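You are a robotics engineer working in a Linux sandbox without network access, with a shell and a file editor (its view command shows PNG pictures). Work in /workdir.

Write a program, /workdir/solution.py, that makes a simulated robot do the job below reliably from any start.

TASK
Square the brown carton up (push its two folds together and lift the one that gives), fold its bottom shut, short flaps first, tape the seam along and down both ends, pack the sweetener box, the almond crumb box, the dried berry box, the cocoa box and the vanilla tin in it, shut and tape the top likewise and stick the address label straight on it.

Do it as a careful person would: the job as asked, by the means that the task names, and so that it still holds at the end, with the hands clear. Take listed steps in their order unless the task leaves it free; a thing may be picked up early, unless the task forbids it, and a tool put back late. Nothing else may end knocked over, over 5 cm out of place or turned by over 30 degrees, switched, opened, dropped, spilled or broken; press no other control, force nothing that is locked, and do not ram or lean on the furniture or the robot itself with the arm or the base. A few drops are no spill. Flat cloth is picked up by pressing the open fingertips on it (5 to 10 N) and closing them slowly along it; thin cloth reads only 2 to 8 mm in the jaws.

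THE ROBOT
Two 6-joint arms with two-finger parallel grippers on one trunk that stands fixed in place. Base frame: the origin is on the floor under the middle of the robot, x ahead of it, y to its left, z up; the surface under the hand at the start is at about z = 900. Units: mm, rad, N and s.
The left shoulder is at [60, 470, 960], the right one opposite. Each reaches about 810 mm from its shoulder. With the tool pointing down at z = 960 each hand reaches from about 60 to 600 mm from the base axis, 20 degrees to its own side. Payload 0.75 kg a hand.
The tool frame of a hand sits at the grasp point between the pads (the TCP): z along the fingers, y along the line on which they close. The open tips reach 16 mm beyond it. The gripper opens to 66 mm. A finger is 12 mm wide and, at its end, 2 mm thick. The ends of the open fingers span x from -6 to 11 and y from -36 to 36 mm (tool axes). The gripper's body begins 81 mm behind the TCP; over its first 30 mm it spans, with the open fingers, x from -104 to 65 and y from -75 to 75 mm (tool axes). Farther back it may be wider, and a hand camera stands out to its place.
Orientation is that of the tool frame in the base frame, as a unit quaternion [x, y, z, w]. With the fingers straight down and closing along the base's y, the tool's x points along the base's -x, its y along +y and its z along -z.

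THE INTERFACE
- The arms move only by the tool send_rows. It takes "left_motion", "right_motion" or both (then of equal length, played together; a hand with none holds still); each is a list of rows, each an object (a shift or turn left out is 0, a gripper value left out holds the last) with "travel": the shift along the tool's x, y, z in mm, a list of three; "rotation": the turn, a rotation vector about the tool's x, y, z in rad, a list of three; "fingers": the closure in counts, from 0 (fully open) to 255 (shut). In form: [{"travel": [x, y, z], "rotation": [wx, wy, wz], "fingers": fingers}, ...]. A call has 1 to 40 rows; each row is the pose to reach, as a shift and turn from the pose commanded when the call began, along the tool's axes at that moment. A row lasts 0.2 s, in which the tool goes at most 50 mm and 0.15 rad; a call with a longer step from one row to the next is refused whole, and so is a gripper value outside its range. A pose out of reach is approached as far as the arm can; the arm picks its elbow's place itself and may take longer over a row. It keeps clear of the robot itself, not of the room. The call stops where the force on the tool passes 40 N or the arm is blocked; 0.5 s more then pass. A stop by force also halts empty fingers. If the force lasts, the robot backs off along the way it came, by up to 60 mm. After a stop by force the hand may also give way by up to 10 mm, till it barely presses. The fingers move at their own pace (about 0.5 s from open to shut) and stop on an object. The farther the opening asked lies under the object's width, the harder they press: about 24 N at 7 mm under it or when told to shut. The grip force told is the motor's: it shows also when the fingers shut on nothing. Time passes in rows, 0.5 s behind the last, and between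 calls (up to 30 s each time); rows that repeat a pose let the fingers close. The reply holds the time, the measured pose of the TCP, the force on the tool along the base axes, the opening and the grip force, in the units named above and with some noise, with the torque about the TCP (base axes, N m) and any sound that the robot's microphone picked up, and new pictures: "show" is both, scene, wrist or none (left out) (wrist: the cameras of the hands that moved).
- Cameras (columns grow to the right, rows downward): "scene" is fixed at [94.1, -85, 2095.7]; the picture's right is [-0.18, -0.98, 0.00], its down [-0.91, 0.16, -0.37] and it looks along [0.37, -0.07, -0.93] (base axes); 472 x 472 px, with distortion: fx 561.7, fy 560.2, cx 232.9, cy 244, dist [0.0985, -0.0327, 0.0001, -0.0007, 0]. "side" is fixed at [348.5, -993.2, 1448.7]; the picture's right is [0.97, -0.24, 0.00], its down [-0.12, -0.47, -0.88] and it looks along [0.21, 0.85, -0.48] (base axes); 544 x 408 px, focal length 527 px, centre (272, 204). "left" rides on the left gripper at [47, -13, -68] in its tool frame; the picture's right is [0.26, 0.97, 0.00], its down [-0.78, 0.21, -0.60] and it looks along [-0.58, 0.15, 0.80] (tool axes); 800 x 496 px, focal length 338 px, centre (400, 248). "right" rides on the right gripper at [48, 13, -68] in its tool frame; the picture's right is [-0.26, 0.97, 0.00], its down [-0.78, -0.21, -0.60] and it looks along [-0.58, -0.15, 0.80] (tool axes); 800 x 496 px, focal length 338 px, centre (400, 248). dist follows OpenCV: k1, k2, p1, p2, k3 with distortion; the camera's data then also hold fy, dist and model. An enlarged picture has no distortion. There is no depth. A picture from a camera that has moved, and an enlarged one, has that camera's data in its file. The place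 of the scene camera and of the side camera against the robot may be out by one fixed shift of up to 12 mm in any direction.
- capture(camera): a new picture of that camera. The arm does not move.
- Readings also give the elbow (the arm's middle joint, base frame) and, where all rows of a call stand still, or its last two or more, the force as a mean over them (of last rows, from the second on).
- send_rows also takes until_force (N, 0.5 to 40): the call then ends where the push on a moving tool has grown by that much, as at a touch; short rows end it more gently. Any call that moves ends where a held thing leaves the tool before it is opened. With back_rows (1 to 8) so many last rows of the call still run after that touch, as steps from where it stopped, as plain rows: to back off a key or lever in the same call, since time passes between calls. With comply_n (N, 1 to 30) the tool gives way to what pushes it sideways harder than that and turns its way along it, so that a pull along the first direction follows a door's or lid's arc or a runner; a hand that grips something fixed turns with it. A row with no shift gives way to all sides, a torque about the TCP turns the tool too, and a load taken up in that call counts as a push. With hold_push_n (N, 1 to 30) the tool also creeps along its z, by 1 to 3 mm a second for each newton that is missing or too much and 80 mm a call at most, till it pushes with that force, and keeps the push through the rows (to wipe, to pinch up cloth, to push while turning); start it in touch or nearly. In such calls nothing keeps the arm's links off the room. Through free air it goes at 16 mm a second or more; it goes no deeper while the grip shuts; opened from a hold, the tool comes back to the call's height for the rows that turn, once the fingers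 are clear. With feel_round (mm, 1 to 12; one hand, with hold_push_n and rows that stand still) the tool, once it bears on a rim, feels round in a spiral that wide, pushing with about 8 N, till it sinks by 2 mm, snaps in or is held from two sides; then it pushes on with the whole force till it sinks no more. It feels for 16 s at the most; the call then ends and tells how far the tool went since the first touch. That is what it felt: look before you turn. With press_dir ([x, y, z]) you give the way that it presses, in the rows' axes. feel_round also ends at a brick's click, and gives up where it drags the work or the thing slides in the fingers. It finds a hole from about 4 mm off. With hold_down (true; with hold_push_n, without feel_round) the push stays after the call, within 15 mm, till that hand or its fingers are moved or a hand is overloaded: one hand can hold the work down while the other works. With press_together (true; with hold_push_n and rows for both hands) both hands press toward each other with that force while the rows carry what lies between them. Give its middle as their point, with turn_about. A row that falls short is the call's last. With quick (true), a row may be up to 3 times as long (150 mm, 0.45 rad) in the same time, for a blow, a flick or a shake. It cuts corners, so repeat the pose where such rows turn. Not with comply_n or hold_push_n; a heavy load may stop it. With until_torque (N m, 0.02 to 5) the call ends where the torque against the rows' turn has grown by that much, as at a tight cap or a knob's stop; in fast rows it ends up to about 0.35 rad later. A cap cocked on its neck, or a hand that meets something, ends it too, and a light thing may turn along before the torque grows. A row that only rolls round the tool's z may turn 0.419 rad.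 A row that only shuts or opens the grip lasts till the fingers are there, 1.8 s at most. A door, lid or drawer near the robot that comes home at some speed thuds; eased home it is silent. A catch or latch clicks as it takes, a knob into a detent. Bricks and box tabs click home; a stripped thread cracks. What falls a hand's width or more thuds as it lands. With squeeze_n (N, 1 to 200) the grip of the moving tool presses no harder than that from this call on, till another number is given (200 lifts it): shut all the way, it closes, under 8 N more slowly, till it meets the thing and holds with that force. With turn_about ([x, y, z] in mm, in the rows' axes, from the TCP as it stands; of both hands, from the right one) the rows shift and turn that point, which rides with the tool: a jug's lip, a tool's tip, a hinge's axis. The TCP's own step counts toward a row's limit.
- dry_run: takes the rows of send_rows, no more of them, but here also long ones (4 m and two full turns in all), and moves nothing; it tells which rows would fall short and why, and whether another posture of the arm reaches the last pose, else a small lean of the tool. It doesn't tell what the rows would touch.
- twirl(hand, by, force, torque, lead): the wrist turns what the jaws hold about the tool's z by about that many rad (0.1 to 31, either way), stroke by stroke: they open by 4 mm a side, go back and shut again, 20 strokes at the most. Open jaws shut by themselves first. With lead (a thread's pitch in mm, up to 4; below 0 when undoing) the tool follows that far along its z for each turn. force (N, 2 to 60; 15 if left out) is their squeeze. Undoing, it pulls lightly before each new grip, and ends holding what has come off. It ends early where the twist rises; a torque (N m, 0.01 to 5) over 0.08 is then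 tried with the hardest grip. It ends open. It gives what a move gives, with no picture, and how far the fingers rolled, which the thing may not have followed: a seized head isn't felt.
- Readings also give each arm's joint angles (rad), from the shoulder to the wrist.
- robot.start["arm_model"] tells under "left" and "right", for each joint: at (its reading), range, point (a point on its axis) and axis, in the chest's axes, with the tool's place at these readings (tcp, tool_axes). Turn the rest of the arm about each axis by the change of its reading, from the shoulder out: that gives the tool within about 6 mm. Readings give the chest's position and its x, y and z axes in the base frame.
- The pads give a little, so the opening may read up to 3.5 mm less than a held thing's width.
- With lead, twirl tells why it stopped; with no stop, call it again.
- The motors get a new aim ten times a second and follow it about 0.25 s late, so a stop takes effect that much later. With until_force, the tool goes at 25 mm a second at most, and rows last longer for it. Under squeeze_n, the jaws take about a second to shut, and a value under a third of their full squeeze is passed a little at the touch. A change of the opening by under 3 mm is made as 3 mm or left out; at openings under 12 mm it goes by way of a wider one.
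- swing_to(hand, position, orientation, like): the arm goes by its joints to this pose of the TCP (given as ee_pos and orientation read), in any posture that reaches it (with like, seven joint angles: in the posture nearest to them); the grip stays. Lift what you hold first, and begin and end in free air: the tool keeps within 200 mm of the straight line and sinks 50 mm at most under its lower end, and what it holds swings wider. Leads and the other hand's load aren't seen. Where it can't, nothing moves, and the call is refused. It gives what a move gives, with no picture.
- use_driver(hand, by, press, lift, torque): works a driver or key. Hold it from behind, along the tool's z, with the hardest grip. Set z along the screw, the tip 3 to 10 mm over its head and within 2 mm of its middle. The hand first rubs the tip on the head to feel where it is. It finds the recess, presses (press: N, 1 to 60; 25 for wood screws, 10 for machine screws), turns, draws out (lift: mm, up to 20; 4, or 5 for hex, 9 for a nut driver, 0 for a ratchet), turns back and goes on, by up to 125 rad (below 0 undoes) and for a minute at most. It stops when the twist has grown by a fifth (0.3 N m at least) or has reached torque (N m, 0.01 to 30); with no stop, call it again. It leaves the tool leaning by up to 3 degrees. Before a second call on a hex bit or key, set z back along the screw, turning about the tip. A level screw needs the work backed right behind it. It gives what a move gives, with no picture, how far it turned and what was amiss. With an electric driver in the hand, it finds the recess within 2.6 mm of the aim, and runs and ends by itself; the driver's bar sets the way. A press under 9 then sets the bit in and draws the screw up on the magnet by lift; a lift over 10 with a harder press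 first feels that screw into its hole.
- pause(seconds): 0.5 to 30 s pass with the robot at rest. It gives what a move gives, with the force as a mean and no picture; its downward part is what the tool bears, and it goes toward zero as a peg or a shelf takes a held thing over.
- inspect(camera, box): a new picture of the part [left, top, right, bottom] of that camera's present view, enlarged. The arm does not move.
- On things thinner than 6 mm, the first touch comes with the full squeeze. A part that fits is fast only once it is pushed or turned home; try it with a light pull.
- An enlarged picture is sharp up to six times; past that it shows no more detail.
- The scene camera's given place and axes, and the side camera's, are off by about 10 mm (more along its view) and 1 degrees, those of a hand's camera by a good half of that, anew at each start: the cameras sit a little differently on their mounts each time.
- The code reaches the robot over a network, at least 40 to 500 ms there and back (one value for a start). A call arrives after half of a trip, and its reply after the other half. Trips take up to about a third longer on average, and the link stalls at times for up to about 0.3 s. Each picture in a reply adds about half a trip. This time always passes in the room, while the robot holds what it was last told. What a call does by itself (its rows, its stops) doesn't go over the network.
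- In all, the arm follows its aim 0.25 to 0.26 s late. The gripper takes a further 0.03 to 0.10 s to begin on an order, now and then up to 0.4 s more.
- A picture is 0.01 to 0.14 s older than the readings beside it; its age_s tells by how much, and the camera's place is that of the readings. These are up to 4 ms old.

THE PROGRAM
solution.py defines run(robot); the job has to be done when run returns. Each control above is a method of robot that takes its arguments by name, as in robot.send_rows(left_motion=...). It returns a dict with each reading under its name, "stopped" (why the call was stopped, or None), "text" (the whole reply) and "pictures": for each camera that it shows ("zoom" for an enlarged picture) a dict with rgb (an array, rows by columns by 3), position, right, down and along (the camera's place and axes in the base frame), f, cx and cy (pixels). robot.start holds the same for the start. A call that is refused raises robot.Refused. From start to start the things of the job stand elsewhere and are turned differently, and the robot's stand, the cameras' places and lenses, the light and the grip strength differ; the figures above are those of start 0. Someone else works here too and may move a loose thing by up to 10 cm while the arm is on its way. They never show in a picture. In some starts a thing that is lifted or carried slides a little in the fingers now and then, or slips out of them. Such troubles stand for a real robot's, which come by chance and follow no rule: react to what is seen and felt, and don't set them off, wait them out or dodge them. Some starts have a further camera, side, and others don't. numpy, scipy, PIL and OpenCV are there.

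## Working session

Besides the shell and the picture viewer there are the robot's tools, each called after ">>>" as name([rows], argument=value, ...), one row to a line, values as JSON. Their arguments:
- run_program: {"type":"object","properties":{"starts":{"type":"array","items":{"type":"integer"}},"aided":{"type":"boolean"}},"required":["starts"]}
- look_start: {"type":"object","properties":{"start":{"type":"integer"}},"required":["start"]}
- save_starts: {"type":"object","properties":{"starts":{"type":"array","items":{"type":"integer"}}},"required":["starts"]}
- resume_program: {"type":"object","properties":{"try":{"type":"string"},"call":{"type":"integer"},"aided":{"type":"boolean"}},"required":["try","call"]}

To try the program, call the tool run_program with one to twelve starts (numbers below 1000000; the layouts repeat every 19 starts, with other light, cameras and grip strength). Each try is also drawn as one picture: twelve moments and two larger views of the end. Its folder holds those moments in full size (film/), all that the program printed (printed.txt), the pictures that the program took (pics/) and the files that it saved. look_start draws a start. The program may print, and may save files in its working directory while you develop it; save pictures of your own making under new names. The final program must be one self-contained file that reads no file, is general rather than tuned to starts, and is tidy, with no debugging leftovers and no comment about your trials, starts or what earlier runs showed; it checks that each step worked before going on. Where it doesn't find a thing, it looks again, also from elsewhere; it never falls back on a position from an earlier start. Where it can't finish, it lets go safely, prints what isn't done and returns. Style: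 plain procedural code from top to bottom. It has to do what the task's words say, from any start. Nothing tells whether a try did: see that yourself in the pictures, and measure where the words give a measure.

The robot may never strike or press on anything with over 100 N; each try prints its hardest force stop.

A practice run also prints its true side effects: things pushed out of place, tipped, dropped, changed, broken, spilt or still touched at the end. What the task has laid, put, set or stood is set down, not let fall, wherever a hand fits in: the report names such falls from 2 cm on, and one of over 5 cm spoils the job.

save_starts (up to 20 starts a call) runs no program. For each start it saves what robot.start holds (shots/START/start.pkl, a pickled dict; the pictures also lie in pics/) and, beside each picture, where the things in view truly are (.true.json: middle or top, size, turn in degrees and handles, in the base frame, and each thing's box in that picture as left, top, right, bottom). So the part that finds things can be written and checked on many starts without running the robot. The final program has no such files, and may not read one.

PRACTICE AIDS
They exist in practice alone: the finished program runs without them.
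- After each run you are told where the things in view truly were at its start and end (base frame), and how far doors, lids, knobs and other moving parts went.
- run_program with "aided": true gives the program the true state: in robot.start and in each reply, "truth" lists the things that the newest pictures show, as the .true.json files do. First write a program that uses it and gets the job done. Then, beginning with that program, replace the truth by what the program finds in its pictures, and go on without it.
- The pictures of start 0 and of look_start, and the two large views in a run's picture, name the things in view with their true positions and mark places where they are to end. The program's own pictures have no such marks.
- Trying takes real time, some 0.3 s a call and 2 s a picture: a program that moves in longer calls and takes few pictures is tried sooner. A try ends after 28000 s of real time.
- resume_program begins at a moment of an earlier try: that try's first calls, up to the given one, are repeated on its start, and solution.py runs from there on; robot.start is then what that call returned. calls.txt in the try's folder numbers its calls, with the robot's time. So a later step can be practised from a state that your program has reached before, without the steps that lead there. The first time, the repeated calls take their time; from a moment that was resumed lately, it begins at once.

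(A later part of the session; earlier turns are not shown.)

```bash
cd /workdir; wc -l src/*.py dev/*.py; cat src/a_base.py
```

```text
  359 src/a_base.py
   66 src/b_world.py
  376 src/d_steps.py
    4 dev/c16.py
    7 dev/cams.py
   55 dev/devlib.py
   66 dev/dry.py
   13 dev/e1.py
   13 dev/e10.py
   13 dev/e11.py
   21 dev/e12.py
    7 dev/e13.py
    4 dev/e14.py
   17 dev/e15.py
    9 dev/e16.py
   13 dev/e17.py
   13 dev/e18.py
   21 dev/e19.py
   16 dev/e2.py
   13 dev/e20.py
   19 dev/e21.py
   13 dev/e22.py
   11 dev/e23.py
   18 dev/e3.py
   12 dev/e4.py
   33 dev/e5.py
   29 dev/e6.py
   20 dev/e7.py
   23 dev/e8.py
   21 dev/e9.py
   15 dev/fit_k.py
   22 dev/fit_sag.py
   31 dev/g0.py
   50 dev/g1.py
   15 dev/hm.py
   12 dev/k1.py
  240 dev/lib.py
  147 dev/lib0.py
   11 dev/mk.py
   17 dev/orth2.py
   16 dev/ortho.py
   10 dev/r1.py
   28 dev/sim.py
   32 dev/truth.py
   17 dev/x1.py
 1968 total
"""Makes up the brown carton, packs it, tapes it and labels it.

Units are mm, degrees and seconds; joint angles are in rad.
A frame is (origin, axes). The carton's frame has its origin on the table under the
carton's middle, and the axes: across (away from the robot), along (to the left), up.
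A hand's pose is (point between the fingertips, tool axes[, opening of the jaws]).
"""
import itertools

import cv2
import numpy as np
from scipy.optimize import least_squares
from scipy.spatial.transform import Rotation

S = {}  # the robot, its last readings and what is known of the scene


class Failed(Exception):
    """A step could not be done."""


# ---------------------------------------------------------------- geometry

def vec(*a):
    return np.array(a if len(a) > 1 else a[0], float)


X, Y, UP = np.eye(3)
norm = np.linalg.norm


def unit(v):
    return v / norm(v)


def sin(deg):
    return np.sin(np.radians(deg))


def cos(deg):
    return np.cos(np.radians(deg))


def rx(deg):
    c, s = cos(deg), sin(deg)
    return vec([1, 0, 0], [0, c, -s], [0, s, c])


def ry(deg):
    c, s = cos(deg), sin(deg)
    return vec([c, 0, s], [0, 1, 0], [-s, 0, c])


def rz(deg):
    c, s = cos(deg), sin(deg)
    return vec([c, -s, 0], [s, c, 0], [0, 0, 1])


def rot(v):
    return Rotation.from_rotvec(v).as_matrix()


def rotvec(R):
    return Rotation.from_matrix(R).as_rotvec()


def heading(v):
    return np.degrees(np.arctan2(v[1], v[0]))


def wrap(deg, period=360):
    return (deg + period / 2) % period - period / 2


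def aim(azimuth, dip, roll=0):
    """Tool axes for fingers that point that way; at roll 0 the jaws close level."""
    return rz(azimuth) @ ry(90 + dip) @ rz(roll)


def at(frame, *local):
    return frame[0] + frame[1] @ vec(*local)


def local(frame, p):
    return (p - frame[0]) @ frame[1]


# ---------------------------------------------------------------- the arms

SHOULDER = {'left': vec(60, 470, 960), 'right': vec(60, -470, 960)}
MIRROR = {'left': -1, 'right': 1}
UPPER_ARM, FOREARM, HAND, ELBOW_OFFSET = 305.94, 300.0, 216.0, 0.1974
TIP = 16.0       # fingertips beyond the TCP
REACH = 595.0    # shoulder to wrist
OPEN = 66.0
Q_LOW = vec(-3.02, -1.78, 0.06, -3.02, 0.03, -3.02)
Q_HIGH = vec(3.02, 1.19, 3.07, 3.02, 2.17, 3.02)
FRICTION = vec(.0045, .008, .008, .0024, .003, .005)  # how far each joint trails its command


def forward(hand, q):
    """Fingertips, tool axes, elbow and wrist for six joint angles."""
    d, m = np.degrees(q), MIRROR[hand]
    base = rz(m * d[0])
    fore = base @ ry(d[1] + d[2])
    R = fore @ rz(m * d[3]) @ ry(d[4]) @ rz(m * d[5])
    elbow = SHOULDER[hand] + base @ ry(np.degrees(q[1] + ELBOW_OFFSET))[:, 2] * UPPER_ARM
    wrist = elbow + fore[:, 2] * FOREARM
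    return wrist + R[:, 2] * HAND, R, elbow, wrist


def inverse(hand, p, R):
    """Joint angles for a pose, or None."""
    d, m = p - R[:, 2] * HAND - SHOULDER[hand], MIRROR[hand]
    far = norm(d)
    if not 60 < far < UPPER_ARM + FOREARM - 1:
        return None
    turn, lean = np.arctan2(d[1], d[0]), np.arccos(d[2] / far)
    a = np.arccos((UPPER_ARM**2 + far**2 - FOREARM**2) / (2 * UPPER_ARM * far))
    b = np.arccos((FOREARM**2 + far**2 - UPPER_ARM**2) / (2 * FOREARM * far))
    M = (rz(np.degrees(turn)) @ ry(np.degrees(lean + b))).T @ R
    q = vec(m * turn, lean - a - ELBOW_OFFSET, a + b + ELBOW_OFFSET,
            m * np.arctan2(M[1, 2], M[0, 2]), np.arccos(np.clip(M[2, 2], -1, 1)),
            m * np.arctan2(M[2, 1], -M[2, 0]))
    return q if (q > Q_LOW).all() and (q < Q_HIGH).all() else None


def stretch(hand, p, R):
    return norm(p - R[:, 2] * HAND - SHOULDER[hand])


def reachable(hand, p, R, *_):
    return stretch(hand, p, R) <= REACH and inverse(hand, p, R) is not None


def within_reach(hand, p, R):
    """The tool axes, leaned about the fingertips as far as the arm's length demands."""
    if stretch(hand, p, R) <= REACH:
        return R
    d = p - SHOULDER[hand]
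    allowed = np.arccos(np.clip((d @ d + HAND**2 - REACH**2) / (2 * HAND * norm(d)), -1, 1))
    return rot(unit(np.cross(R[:, 2], d)) * (np.arccos(R[:, 2] @ unit(d)) - allowed)) @ R


def sag(hand, q):
    """How far the joints give under the arm's own weight."""
    _, R, elbow, wrist = forward(hand, q)
    out = vec(np.cos(q[0]), MIRROR[hand] * np.sin(q[0]), 0)
    upper, fore = (elbow - SHOULDER[hand]) @ out / 300, (wrist - elbow) @ out / 300
    tool, moment = R[:, 2] @ out, np.cross(UP, R[:, 2])
    pitch_axis = R @ rz(-MIRROR[hand] * np.degrees(q[5]))[:, 1]
    return vec(0, .0164 * upper + .0097 * fore + .0047 * tool, .011 * fore - .002 * tool,
               .015 * MIRROR[hand] * moment @ unit(wrist - elbow), .005 * moment @ pitch_axis, 0)


# ---------------------------------------------------------------- clearance

def hand_points(hand, opening):
    """Points on the hand's surface (x, y, z from the fingertips, radius) in tool axes."""
    points = []
    for side in (-1, 1):
        for back in (0, 12, 24, 36, 52, 68):
            wide, thick = 6 + .34 * back, 2 + .36 * back
            points += [(x, side * (opening / 2 + y), -back, 0)
                       for x in (-wide, 0, wide) for y in (0, thick)]
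    points += [(x, y, z, 0) for x in (-22, 22) for y in range(-75, 76, 15) for z in (-94, -124)]
    points += [(x, y, z, 0) for x in (-104, -80, -55) for y in (-22, 0, 22) for z in (-114, -156)]
    points += [(55, 15 * MIRROR[hand], -92, 16), (35, 15 * MIRROR[hand], -102, 8)]
    return vec(points + [(0, 0, z, 35) for z in (-151, -181, -216)])


def block(centre, axes, size):
    return vec(centre), axes, vec(size) / 2


def distance(points, thing):
    centre, axes, half = thing
    d = np.abs((points[:, :3] - centre) @ axes) - half
    return (norm(np.maximum(d, 0), axis=1) + np.minimum(d.max(1), 0) - points[:, 3]).min()


def clearance(hand, p, R, opening, things):
    """The least distance between the hand in that pose and some blocks."""
    points = hand_points(hand, opening)
    points[:, :3] = p + points[:, :3] @ R.T
    return min((distance(points, t) for t in things), default=99.)


# ---------------------------------------------------------------- motion

def note(reply):
    """Keeps the readings of a reply, and what was heard."""
    S['calls'] += 1  #D
    S['read'].update(reply)
    S['heard'] += [word.strip() for word in (reply.get('heard') or '').split(',') if word]
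    dev_note(reply)  #D
    return reply


def where(hand):
    R = Rotation.from_quat(S['read'][hand + '_orientation']).as_matrix()
    return vec(S['read'][hand + '_ee_pos']) + R[:, 2] * TIP, R


def width(hand):
    return S['read'][hand + '_grip_width']


def goal(hand):
    return S[hand]['goal']


def lag(hand):
    """From where the fingertips are told to be to where they are."""
    return where(hand)[0] - goal(hand)[0]


def restart_arm(hand, stopped):
    """Takes the arm's state from its readings."""
    q = np.delete(vec(S['read'][hand + '_joint angles']), 2)
    sent = where(hand) if stopped else forward(hand, q - sag(hand, q))[:2]
    opening = S[hand]['goal'][2] if hand in S else width(hand)
    S[hand] = {'goal': (*where(hand), opening), 'sent': sent, 'q': q,
               'slack': np.zeros(6), 'trim': np.zeros(6)}


def between(a, b, t):
    """The pose at the share t of the way from a to b."""
    return (a[0] + (b[0] - a[0]) * t, a[1] @ rot(rotvec(a[1].T @ b[1]) * t), a[2] + (b[2] - a[2]) * t)


def rows_needed(a, b, speed, spin):
    turn = np.degrees(norm(rotvec(a[1].T @ b[1])))
    return max(1, int(np.ceil(max(norm(b[0] - a[0]) / speed, turn / spin) - 1e-6)))


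def commands(hand, path, keep_trim):
    """What to tell the arm so that it follows the path despite sag and friction."""
    arm, out = dict(S[hand]), []
    for p, R, opening in path:
        if not keep_trim:
            moved = norm(p - arm['goal'][0]) / 200 + norm(rotvec(R.T @ arm['goal'][1]))
            arm['trim'] = arm['trim'] * np.exp(-moved)
        R = within_reach(hand, p, R)
        aimed = p + arm['trim'][:3]
        q = inverse(hand, aimed, within_reach(hand, aimed, rot(arm['trim'][3:]) @ R))
        if q is None or np.abs(q - arm['q']).max() > 1.2:
            dev_reach(hand, p, R, q, arm['q'])  #D
            raise Failed(f'the {hand} hand cannot reach {p.round()}')
        arm['slack'] = np.clip(arm['slack'] + 2 * (q - arm['q']) / FRICTION, -1, 1)
        arm['q'], arm['goal'] = q, (p, R, opening)
        tip, axes = forward(hand, q - sag(hand, q) + FRICTION * arm['slack'])[:2]
        out.append((tip, axes, opening))
    return out, arm


def row(start, pose):
    tcp, tcp0 = pose[0] - pose[1][:, 2] * TIP, start[0] - start[1][:, 2] * TIP
    return {'travel': ((tcp - tcp0) @ start[1]).tolist(),
            'rotation': rotvec(start[1].T @ pose[1]).tolist(),
            'fingers': int(round(255 * (1 - np.clip(pose[2] / OPEN, 0, 1))))}


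def play(paths, keep_trim=False):
    """Runs equally long lists of poses, one for each moving hand. False if the arm was stopped."""
    planned = {h: commands(h, path, keep_trim) for h, path in paths.items()}
    dev_path(paths)  #D
    poses = {h: [(*S[h]['sent'], planned[h][0][0][2])] for h in paths}
    for step in zip(*(planned[h][0] for h in paths)):
        n = max(rows_needed(poses[h][-1], pose, 46, 8.4) for h, pose in zip(paths, step))
        for h, pose in zip(paths, step):
            last = poses[h][-1]
            poses[h] += [between(last, pose, k / n) for k in range(1, n + 1)]
    total = len(poses[h]) - 1
    done, size = 0, int(np.ceil(total / np.ceil(total / 40)))
    while done < total:
        end = min(total, done + size)
        for h in paths:
            for k in range(done + 1, end + 1):
                if norm(rotvec(poses[h][done][1].T @ poses[h][k][1])) > 2.8:
                    end = min(end, k - 1)
        motion = {h + '_motion': [row(poses[h][done], pose) for pose in poses[h][done + 1:end + 1]]
                  for h in paths}
        done = end
        for h in paths:
            S[h] = {**planned[h][1], 'sent': poses[h][end][:2]}
        reply = note(S['robot'].send_rows(**motion))
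        if reply.get('stopped') or 'out of reach' in reply['text']:
            for h in paths:
                restart_arm(h, reply.get('stopped'))
            return False
    return True


def move(speed=30, spin=7, keep_trim=False, **ways):
    """Moves hands together through a pose or a list of poses, at mm and degrees a row."""
    ways = {h: way if isinstance(way, list) else [way] for h, way in ways.items()}
    paths, last = {h: [] for h in ways}, {h: goal(h) for h in ways}
    for i in range(max(map(len, ways.values()))):
        to = {h: (*way[min(i, len(way) - 1)], last[h][2])[:3] for h, way in ways.items()}
        n = max(rows_needed(last[h], to[h], speed, spin) for h in ways)
        for h in ways:
            paths[h] += [between(last[h], to[h], k / n) for k in range(1, n + 1)]
        last = to
    return play(paths, keep_trim)


def shifted(hand, offset):
    p, R, opening = goal(hand)
    return p + offset, R, opening


def jaws(hand, opening):
    """Opens or shuts the jaws and gives the width that they come to."""
    play({hand: [(*goal(hand)[:2], opening)]}, True)
    return width(hand)


def wait(seconds):
    note(S['robot'].pause(seconds=seconds))


def settle(*hands, within=1.2):
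    """Trims the commands until free hands are where they are told to be."""
    for _ in range(3):
        off = [h for h in hands if within < norm(lag(h)) < 15]
        if not off:
            return
        for h in off:
            error = np.concatenate([lag(h), rotvec(where(h)[1] @ goal(h)[1].T)])
            S[h]['trim'] = S[h]['trim'] - 0.8 * error
        play({h: [goal(h)] for h in off}, True)


def lower_until_stopped(hand, most, step=5):
    """Lowers a hand until it stays behind its command, and gives its fingertips' height."""
    for _ in range(int(np.ceil(most / step))):
        move(speed=step, keep_trim=True, **{hand: shifted(hand, -step * UP)})
        if lag(hand)[2] > 4.5:
            return where(hand)[0][2]
    raise Failed(f'the {hand} hand met nothing below it')


def joint_path(hand, pose):
    """Poses on the way to one far off, with the joints turning evenly."""
    p, R, opening = (*pose, goal(hand)[2])[:3]
    q0, q1 = S[hand]['q'], inverse(hand, p, within_reach(hand, p, R))
    if q1 is None:
        dev_reach(hand, p, R, q1, q0)  #D
        raise Failed(f'the {hand} hand cannot reach {p.round()}')
    n = int(np.abs(q1 - q0).max() / 0.15) + 2
    return [(*forward(hand, q0 + (q1 - q0) * k / n)[:2], opening) for k in range(1, n + 1)]


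def swing(speed=44, **poses):
    """Brings hands to far poses through free air."""
    return move(speed=speed, spin=8.2, **{h: joint_path(h, pose) for h, pose in poses.items()})
```

```bash
cd /workdir; cat src/b_world.py; cat src/d_steps.py
```

```text
# ---------------------------------------------------------------- the things

TABLE = 900.0
HALF_LENGTH, HALF_WIDTH, WALL, FLAP, CARD = 105.0, 72.5, 96.0, 72.0, 3.0
LID = {'bottom': 171.0, 'top': 101.0}   # height of that end of the carton while it is up
LONG_HINGE, SHORT_HINGE = -1.5, -5.5    # the hinges' heights against that
FLOOR = 7.0
FLAT_REACH = WALL / 2 + FLAP            # from the flat carton's middle line to its flaps' edges
FLAT_HALF = HALF_LENGTH + HALF_WIDTH    # from its folds to its middle

# Length, width and height of each item, and its place in the carton (across, along).
ITEMS = {'sweetener box': (vec(85, 48, 36), (33, -48)),
         'almond crumb box': (vec(85, 48, 36), (33, 48)),
         'dried berry box': (vec(62, 42, 34), (-35, -61)),
         'cocoa box': (vec(62, 42, 34), (-35, 61)),
         'vanilla tin': (vec(43, 43, 40), (-35, 0))}
BOARD = vec(300, 320, 14)
LABEL = vec(114, 76)
LABEL_HEIGHT = 89.0

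# The tape gun's frame: x from the handle to the roller, z along the roller.
ROLL, ROLL_RADIUS = vec(37, 9, 0), 54.0
ROLLER, ROLLER_RADIUS = vec(141.5, -50.4, 0), 12.0
HANDLE = vec(-42, -18.6, -21)
GUN_HEIGHT = 29.0


def flat_frame(x, y, azimuth, z=TABLE):
    return vec(x, y, z), rz(azimuth)


def standing(frame, size, *offset):
    """A block that stands on a frame's origin, or at an offset from it."""
    return block(at(frame, *(offset or (0, 0, 0))) + UP * size[2] / 2, frame[1], size)


def on_flap(half, hinge, angle, radius, outside=0):
    """Distance from the carton's middle, and height, of a point of a flap bent inward."""
    return (half - radius * sin(angle) + outside * cos(angle),
            hinge + radius * cos(angle) + outside * sin(angle))


def carton_blocks(end, short, long):
    """The carton's walls, and its upper flaps at these angles."""
    frame, blocks = S['carton'], []
    for turn, half, length, hinge, angle in ((0, HALF_WIDTH, HALF_LENGTH, LONG_HINGE, long),
                                             (90, HALF_LENGTH, HALF_WIDTH, SHORT_HINGE, short)):
        for axes in (frame[1] @ rz(turn), frame[1] @ rz(turn + 180)):
            top = LID[end] + hinge
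            out, up = on_flap(half, top, angle, FLAP / 2)
            blocks += [standing((frame[0], axes), (CARD, 2 * length, top), half, 0, 0),
                       block(at((frame[0], axes), out, 0, up), axes @ ry(-angle), (CARD, 2 * length, FLAP))]
    return blocks


def surroundings(but=None):
    """The table, the things behind the board and the things of the job beside the carton, as blocks."""
    behind = vec(S['board'][0][0] + BOARD[0] / 2 + 25, 0, TABLE), ry(30)
    return [block((S['edge'] + 500, 0, TABLE - 50), np.eye(3), (1000, 3000, 100)),
            block(at(behind, 50, 0, 150), behind[1], (100, 3000, 400)),
            standing(S['board'], BOARD),
            standing(S['label'], (150, 124, LABEL_HEIGHT), 15, 0, -LABEL_HEIGHT),
            standing(S['gun'], (307, 125, 2 * GUN_HEIGHT), 0, 0, -GUN_HEIGHT),
            *(standing(S[name], size) for name, (size, _) in ITEMS.items() if name != but)]


# ---------------------------------------------------------------- helpers for the steps

PARK = {'left': (vec(200, 560, 1150), aim(30, 80)), 'right': (vec(200, -560, 1150), aim(-30, 80))}


def require(ok, trouble):
    if not ok:
        raise Failed(trouble)


def holds(hand, size):
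    return size - 4.5 < width(hand) < size + 3 and width(hand) > 1


def park(*hands):
    swing(**{h: PARK[h] for h in hands})


def back_off(hand, by, rise=0):
    """The pose that much farther back along the fingers, and higher."""
    return shifted(hand, -by * goal(hand)[1][:, 2] + rise * UP)


def moved_with(pose, old, new):
    """The pose of a hand that takes the frame old to new."""
    turn = new[1] @ old[1].T
    return new[0] + turn @ (pose[0] - old[0]), turn @ pose[1]


def plan_places():
    """Where the carton is squared and where it stands: right of the board, clear of the gun."""
    x = max(S['board'][0][0], 470)
    board_edge = S['board'][0][1] - BOARD[1] / 2
    gun_edge = S['gun'][0][1] + 63
    S['prying'] = max(455, S['edge'] + 165), min(board_edge - 18, -60)
    S['squaring'] = flat_frame(x - 20, min(board_edge - 62, 10), 0)
    S['creasing'] = flat_frame(x - 20, min(board_edge - 125, (board_edge + gun_edge) / 2 + 90), 0)
    centre = vec(x - 85, min(board_edge - 135, -170), TABLE)
    S['bench'] = centre, rz(heading(centre - SHOULDER['right']))


# ---------------------------------------------------------------- squaring the carton up

LIP, SLOT = 228.0, 185.0   # from the left fold: where the upper flap overhangs the lower, and where it is held
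SKEW = -7                 # the right hand's turn in the plane of the flap that it holds


def at_flap(flat, along, depth, height, skew):
    """The open right hand with its lower fingertip that far in from the flat carton's near edge."""
    R = flat[1] @ aim(0, 32, -90) @ ry(skew)
    return at(flat, depth - FLAT_REACH, -along, height) - R[:, 1] * OPEN / 2, R, OPEN


def left_tip_at(points, azimuths):
    """The shut left hand with its fingertips at the first of some low points that leaves it room."""
    things, tilts = surroundings()[1:], [aim(*a) for a in itertools.product(azimuths, (58, 52, 47, 43), (0, 30, -30))]
    for point in points:
        rooms = [(clearance('left', point, R, 0, things), R) for R in tilts
                 if stretch('left', point + 15 * UP, R) < REACH - 2]
        room, R = max(rooms, key=lambda r: min(r[0], 16) - r[1][2, 2], default=(0, None))
        if room > 8:
            return point, R, 0


def prying_way(flat, skew, table=0):
    """Along the table to the lower flap's edge, up over it, and in under the upper flap."""
    return [at_flap(flat, along, depth, table + height, turn) for along, depth, height, turn in (
        (LIP, -18, -2, skew), (LIP, 10, -2, skew), (LIP, 11, 3, skew), (LIP, 14, 7, skew),
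        (LIP - 8, 21, 8, skew), (SLOT, 34, 10, SKEW))]


def plan_prying(flat):
    """The left hand's pose on the flat carton and the right hand's skew, if both hands get there."""
    def easy(p, R, _):
        q = inverse('right', p, R)
        return q is not None and q[4] > .25 and -2.6 < q[3] < 0 and stretch('right', p, R) > 190

    press = left_tip_at([at(flat, across, -along, 9) for along in (85, 70, 55, 42) for across in (-35, -85)],
                        range(-80, -29, 10))
    for skew in (-8, 0, 10, 20):
        if (press and at(flat, -18 - FLAT_REACH, -LIP, 0)[0] > S['edge'] + 8
                and all(easy(*pose) for pose in prying_way(flat, skew) + [at_flap(flat, LIP, -18, 110, skew)])):
            return press, skew


def touch_down(point):
    """Sets the shut right fingers down at a point, and gives their height there."""
    R = aim(heading(point - SHOULDER['right']), 82)
    swing(right=(point + 110 * UP, R, 0))
    move(speed=25, right=(point + 16 * UP, R))
    settle('right')
    return lower_until_stopped('right', 35)


def turn_flat(flat):
    """Turns the flat carton straight by a push on one end of a long edge, where there is room for that."""
    middle, angle, pushes = at(flat, 0, -FLAT_HALF, 0), -4 - heading(flat[1][:, 0]), []
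    for side, offset in itertools.product((1, -1), (155, 130, 105)):
        arm = flat[1] @ vec(-side * (FLAT_REACH + 7), -side * np.sign(angle) * offset, 0)
        travel = side * flat[1][:, 0] * np.radians(abs(angle)) * 115**2 / offset
        way = [middle + t * rz(t * angle / 2) @ travel + rz(t * angle) @ arm for t in np.linspace(0, 1, 5)]
        way.insert(0, way[0] - 16 * unit(travel))
        poses = [(p + 5 * UP, aim(heading(p - SHOULDER['right']), 82), 0) for p in way]
        if way[0][0] > S['edge'] + 10 and all(
                reachable('right', *p) and clearance('right', *p, surroundings()[1:]) > 14 for p in poses):
            pushes.append((abs((middle + travel)[0] - S['prying'][0]), way, middle + travel))
    if not pushes:
        return None
    _, way, middle = min(pushes, key=lambda push: push[0])
    print('shove', way[0], way[-1], angle)  #D
    height = touch_down(way[0]) + 3 - TABLE
    R = goal('right')[1]
    move(speed=9, right=[(p + height * UP, R) for p in way])
    move(speed=25, right=[(way[-1] + 8 * unit(way[0] - way[1]) + up * UP, R) for up in (14, 130)])
    return middle + FLAT_HALF * rz(-4)[:, 1], rz(-4)


def beside_board(flat, x):
    """The flat carton with its middle at x, and as near to the board as it fits."""
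    y = S['prying'][1] - FLAT_REACH * abs(flat[1][1, 0])
    return vec(x + FLAT_HALF * flat[1][0, 1], y, TABLE), flat[1]


def drag_flat(flat, target):
    """Presses on the flat carton's middle and slides it along."""
    print('shove drag', flat[0], target[0], heading(flat[1][:, 0]))  #D
    touch_down(at(flat, 0, -FLAT_HALF, 11))
    end = where('right')[0] + target[0] - flat[0]
    for _ in range(3):
        rest = (end - where('right')[0]) * (1, 1, 0)
        if norm(rest) > 3:
            move(speed=10, keep_trim=True, right=shifted('right', rest))
    move(speed=20, right=[(where('right')[0] + up * UP, goal('right')[1]) for up in (5, 120)])
    return target


def pinch_upper_layer():
    """Holds the flat carton down, slides a finger between its layers and takes the upper long flap."""
    expected = None
    for _ in range(8):
        flat = see_flat(expected)
        plan = plan_prying(flat)
        if plan is None:
            target = beside_board(flat, S['prying'][0])
            if abs(heading(flat[1][:, 0]) + 4) < 6 or plan_prying((target[0] - 6 * Y, target[1])):
                expected = drag_flat(flat, target)
            else:
                expected = turn_flat(flat) or drag_flat(flat, beside_board(flat, S['edge'] + 215))
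            park('right')
            continue
        (point, R, _), skew = plan
        swing(left=(point + 120 * UP, R, 0), right=at_flap(flat, LIP, -18, 110, skew))
        move(speed=22, left=(point + 14 * UP, R), right=at_flap(flat, LIP, -18, 18, skew))
        settle('left', 'right')
        move(speed=8, keep_trim=True, left=(point - 42 * UP, R))
        lower_until_stopped('right', 38)
        tip, R = where('right')
        table = (tip + R[:, 1] * OPEN / 2)[2] - TABLE
        rep('left', 'press'); rep('right', 'table %.1f' % table); cart()  #D
        move(speed=4, keep_trim=True, right=prying_way(flat, skew, table))
        rep('right', 'in'); cart()  #D
        shut_slowly('right')
        rep('right', 'pinch'); cart()  #D
        held = holds('right', CARD)
        if not held:
            jaws('right', OPEN)
            move(speed=10, right=[at_flap(flat, LIP, -30, table + 8, skew), at_flap(flat, LIP, -30, 110, skew)])
        move(speed=20, left=[(where('left')[0] + up * UP, goal('left')[1]) for up in (5, 120)])
        if held:
            return see_flat(flat)
        park('left', 'right')
    raise Failed('the upper layer of the flat carton could not be pinched')


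def shut_slowly(hand):
    p, R, opening = goal(hand)
    play({hand: [(p, R, opening * t) for t in np.linspace(1, 0, 8)[1:]]}, True)


def push_folds_together(flat):
    """Holds the left fold back while the upper layer, with the right fold, is pushed up and at it."""
    move(speed=10, spin=2.5, right=moved_with(goal('right'), flat, S['squaring']))
    cart('placed')  #D
    along = S['squaring'][1][:, 1]
    stop = left_tip_at([at(S['squaring'], across, 16, 5) for across in (-35, -55, -75)], (-75, -65, -55))
    require(stop, 'the left hand does not reach the left fold')
    point, R, _ = stop
    swing(left=(point + 110 * UP, R, 0))
    move(speed=20, left=(point + 14 * UP, R))
    settle('left')
    point[2] = lower_until_stopped('left', 35) + 1.5
    move(speed=5, left=(point, R))
    settle('left')
    move(speed=4, keep_trim=True, left=shifted('left', -14 * along))
    rep('left', 'stop'); cart()  #D
    start, R, _ = goal('right')
    span = 2 * HALF_WIDTH
    move(speed=8, keep_trim=True,
         right=[(start + along * (span * (1 - cos(a)) + 3) + UP * (span * sin(a) - 14), R)
                for a in (10, 20, 30, 45, 60, 75, 85, 94)])
    wait(4)
    rep('right', 'arc'); rep('left'); cart()  #D
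    require(holds('right', CARD), 'the carton slipped from the fingers')
    move(speed=12, right=shifted('right', -60 * along + 25 * UP))
    move(speed=20, left=back_off('left', 30, 130))
    park('left')


def crease_corners():
    """Leans the open tube on its left fold and bends it past square, so that it stays square."""
    def leaning(angle, roll, lift=0):
        span, frame = 2 * HALF_WIDTH, (S['creasing'][0] + (lift + 1) * UP, rx(-roll))
        return (at(frame, -82, -span * cos(angle) - (SLOT - span), span * sin(angle) + 6),
                frame[1] @ aim(0, 10, -90) @ ry(SKEW))

    move(speed=20, spin=5, right=leaning(58, 55, 35))
    cart('leaning')  #D
    move(speed=10, spin=3, right=[leaning(*a) for a in ((58, 55), (75, 45), (95, 30), (115, 15), (130, 5), (142, 3))])
    wait(6)
    rep('right', 'over'); cart()  #D
    move(speed=10, right=[leaning(115, 4), leaning(90, 4, 10), leaning(90, 0, 50)])
    cart('hang')  #D
    require(holds('right', CARD), 'the carton slipped from the fingers')


def stand_bottom_up():
    """Turns the tube's near end up and stands it as near to its place as the arm reaches."""
    centre, axes = S['bench']

    def holding(back, lift, dip):
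        return (at((centre, axes), HALF_WIDTH - back, 72, LID['bottom'] + 33 + lift),
                axes @ aim(0, dip, -90) @ ry(SKEW))

    while not reachable('right', *holding(6, 10, 82)):
        centre = centre - 5 * axes[:, 0]
    p, R = goal('right')[:2]
    high = vec(p[0], (p[1] + holding(0, 0, 0)[0][1]) / 2, 1200)
    move(speed=25, spin=5, right=[(high - 40 * UP, aim(5, 20, -90) @ ry(SKEW)),
                                  (high, aim(20, 50, -90) @ ry(SKEW)), holding(60, 85, 72)])
    cart('up')  #D
    move(speed=8, spin=3, right=[holding(40, 45, 80), holding(15, 22, 82), holding(6, 8, 82)])
    lower_until_stopped('right', 35)
    rep('right', 'stood'); cart()  #D
    move(speed=5, right=(where('right')[0], goal('right')[1]))
    jaws('right', 22)
    move(speed=12, right=back_off('right', 55))
    cart('free')  #D
    S['carton'] = centre, axes
    park('right')


def bring_to_bench(end):
    """Finds the standing carton and, if need be, drags it to its place by its near flap."""
    for _ in range(3):
        S['carton'] = carton = see_carton(end, 0, 0)
        turn = wrap(heading(carton[1][:, 0]) - heading(S['bench'][1][:, 0]))
        if norm(carton[0] - S['bench'][0]) < 16 and abs(turn) < 5:
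            return
        R = carton[1] @ aim(90, 85)
        edge = at(carton, -HALF_WIDTH, 0, LID[end] + FLAP)
        swing(right=(edge + 35 * UP, R, 44))
        settle('right')
        move(speed=12, right=(edge - 22 * UP, R))
        jaws('right', 0)
        if holds('right', CARD):
            move(speed=8, spin=2.5, right=moved_with(goal('right'), carton, S['bench']))
            S['carton'] = S['bench']
        jaws('right', 30)
        move(speed=15, right=shifted('right', 55 * UP))
        park('right')
    raise Failed('the carton could not be brought to its place')


def square_up():
    push_folds_together(pinch_upper_layer())
    crease_corners()
    stand_bottom_up()
    bring_to_bench('bottom')


# ---------------------------------------------------------------- folding flaps

def fold_short_flap(end, side):
    """Bends a short flap in between the fingers, then presses it down into the carton."""
    carton, hinge = S['carton'], LID[end] + SHORT_HINGE

    def pose(angle, radius, lean, opening, across=10):
        """The outer finger is on the flap."""
        out, up = on_flap(HALF_LENGTH, hinge, angle, radius)
        axes = carton[1] @ rx(side * lean)
        return (at(carton, across, side * out, up) - side * axes[:, 1] * opening / 2,
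                axes @ aim(0, 80), opening)

    swing(right=(*pose(0, 105, 0, 0)[:2], 44))
    move(speed=20, right=pose(0, 84, 0, 0)[:2])
    settle('right')
    move(speed=10, right=pose(0, 54, 0, 0)[:2])
    jaws('right', 0)
    rep('right', 'pinch'); cart()  #D
    require(holds('right', CARD), 'a short flap was not between the fingers')
    move(speed=5, spin=3.5, keep_trim=True, right=[pose(a, 50, a, 0) for a in range(0, 51, 10)])
    opened = (8, 14, 20, 26, 32, 38, 44, 44)
    play({'right': [(*pose(53 + k, 50, 50, w)[:2], late)
                    for k, (w, late) in enumerate(zip(opened, (3, *opened)))]}, True)
    move(speed=10, spin=6, right=[pose(62, 49, 33, 44), pose(66, 48, 16, 44), pose(70, 47, 0, 44, 20)])
    move(speed=6, right=[pose(a, 45, 0, 44, 20) for a in (80, 90, 105, 120)])
    cart('pressed')  #D
    move(speed=15, right=[pose(a, 50, 0, 44, 20) for a in (100, 80, 60, 40)] + [pose(25, 95, 0, 44, 20)])
    cart('free')  #D


def crease_short_flap(end, side):
    """Squeezes a short flap toward its wall: it springs back by two fifths of its bend."""
    carton, hinge = S['carton'], LID[end] + SHORT_HINGE

    def pose(angle, radius=42, opening=OPEN):
        """The inner finger is on the flap."""
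        out, up = on_flap(HALF_LENGTH, hinge, angle, radius, 1.5)
        return at(carton, 20, side * (out + opening / 2), up), carton[1] @ aim(0, 80), opening

    squeeze = [pose(130 + 22 * t, 42, OPEN - 45 * t) for t in np.linspace(0, 1, 8)]
    move(speed=20, right=[pose(35, 100), pose(55, 50)])
    settle('right')
    move(speed=7, right=[pose(90), pose(112), pose(130)])
    play({'right': squeeze})
    wait(9)
    rep('right', 'squeezed'); cart()  #D
    play({'right': squeeze[::-2] + squeeze[:1]})
    move(speed=15, right=[pose(105), pose(80), pose(35, 100), pose(20, 120)])
    cart('free')  #D


def fold_short_flaps(end):
    for side in (-1, 1):
        fold_short_flap(end, side)
        crease_short_flap(end, side)
        park('right')
        S['carton'] = see_carton(end, 0, 0)


def straddling(end, across, along, press, yaw=0):
    """The open left hand with its upper fingertip on the carton and its lower one off the left end."""
    R = S['carton'][1] @ aim(-90 - yaw, 35, 90)
    return at(S['carton'], across, along, LID[end] - press) - R[:, 1] * OPEN / 2, R, OPEN


def fold_long_flaps(end, start):
    """Pushes both long flaps shut at once, and leaves the left hand holding them."""
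    carton, hinge = S['carton'], LID[end] + LONG_HINGE

    def near(angle, outside, along=76, radius=56):
        out, up = on_flap(HALF_WIDTH, hinge, angle, radius, outside)
        return at(carton, -out, along, up), carton[1] @ aim(0, 45), 0

    def far(angle, outside, along=76):
        out, up = on_flap(HALF_WIDTH, hinge, angle, 56, outside)
        return straddling(end, out, along, LID[end] - up, 28)

    ready = {'left': far(start, 30), 'right': near(start, 30)}
    swing(left=(ready['left'][0] + carton[1] @ vec(20, 50, 70), *ready['left'][1:]),
          right=(ready['right'][0] + carton[1] @ vec(-30, -20, 50), *ready['right'][1:]))
    move(speed=20, **ready)
    settle('left', 'right')
    angles = np.linspace(start, 90, 10)
    move(speed=7, left=[far(a, 7 - max(a, 0) / 9) for a in angles], right=[near(a, 7 - max(a, 0) / 15) for a in angles])
    rep('left', 'shut'); rep('right'); cart()  #D
    move(speed=6, keep_trim=True, left=straddling(end, 14, 76, 22, 28), right=near(90, -8, 40, 46))
    wait(6)
    rep('left', 'held'); rep('right'); cart()  #D
    move(speed=5, spin=3, keep_trim=True, left=[straddling(end, 6, 74, 26, 14), straddling(end, 0, 68, 30)])
    rep('left', 'seam'); cart()  #D
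    move(speed=12, right=[near(80, 15, 40, 46), near(45, 60, 20)])
    rep('left', 'alone'); cart()  #D
    park('right')
```

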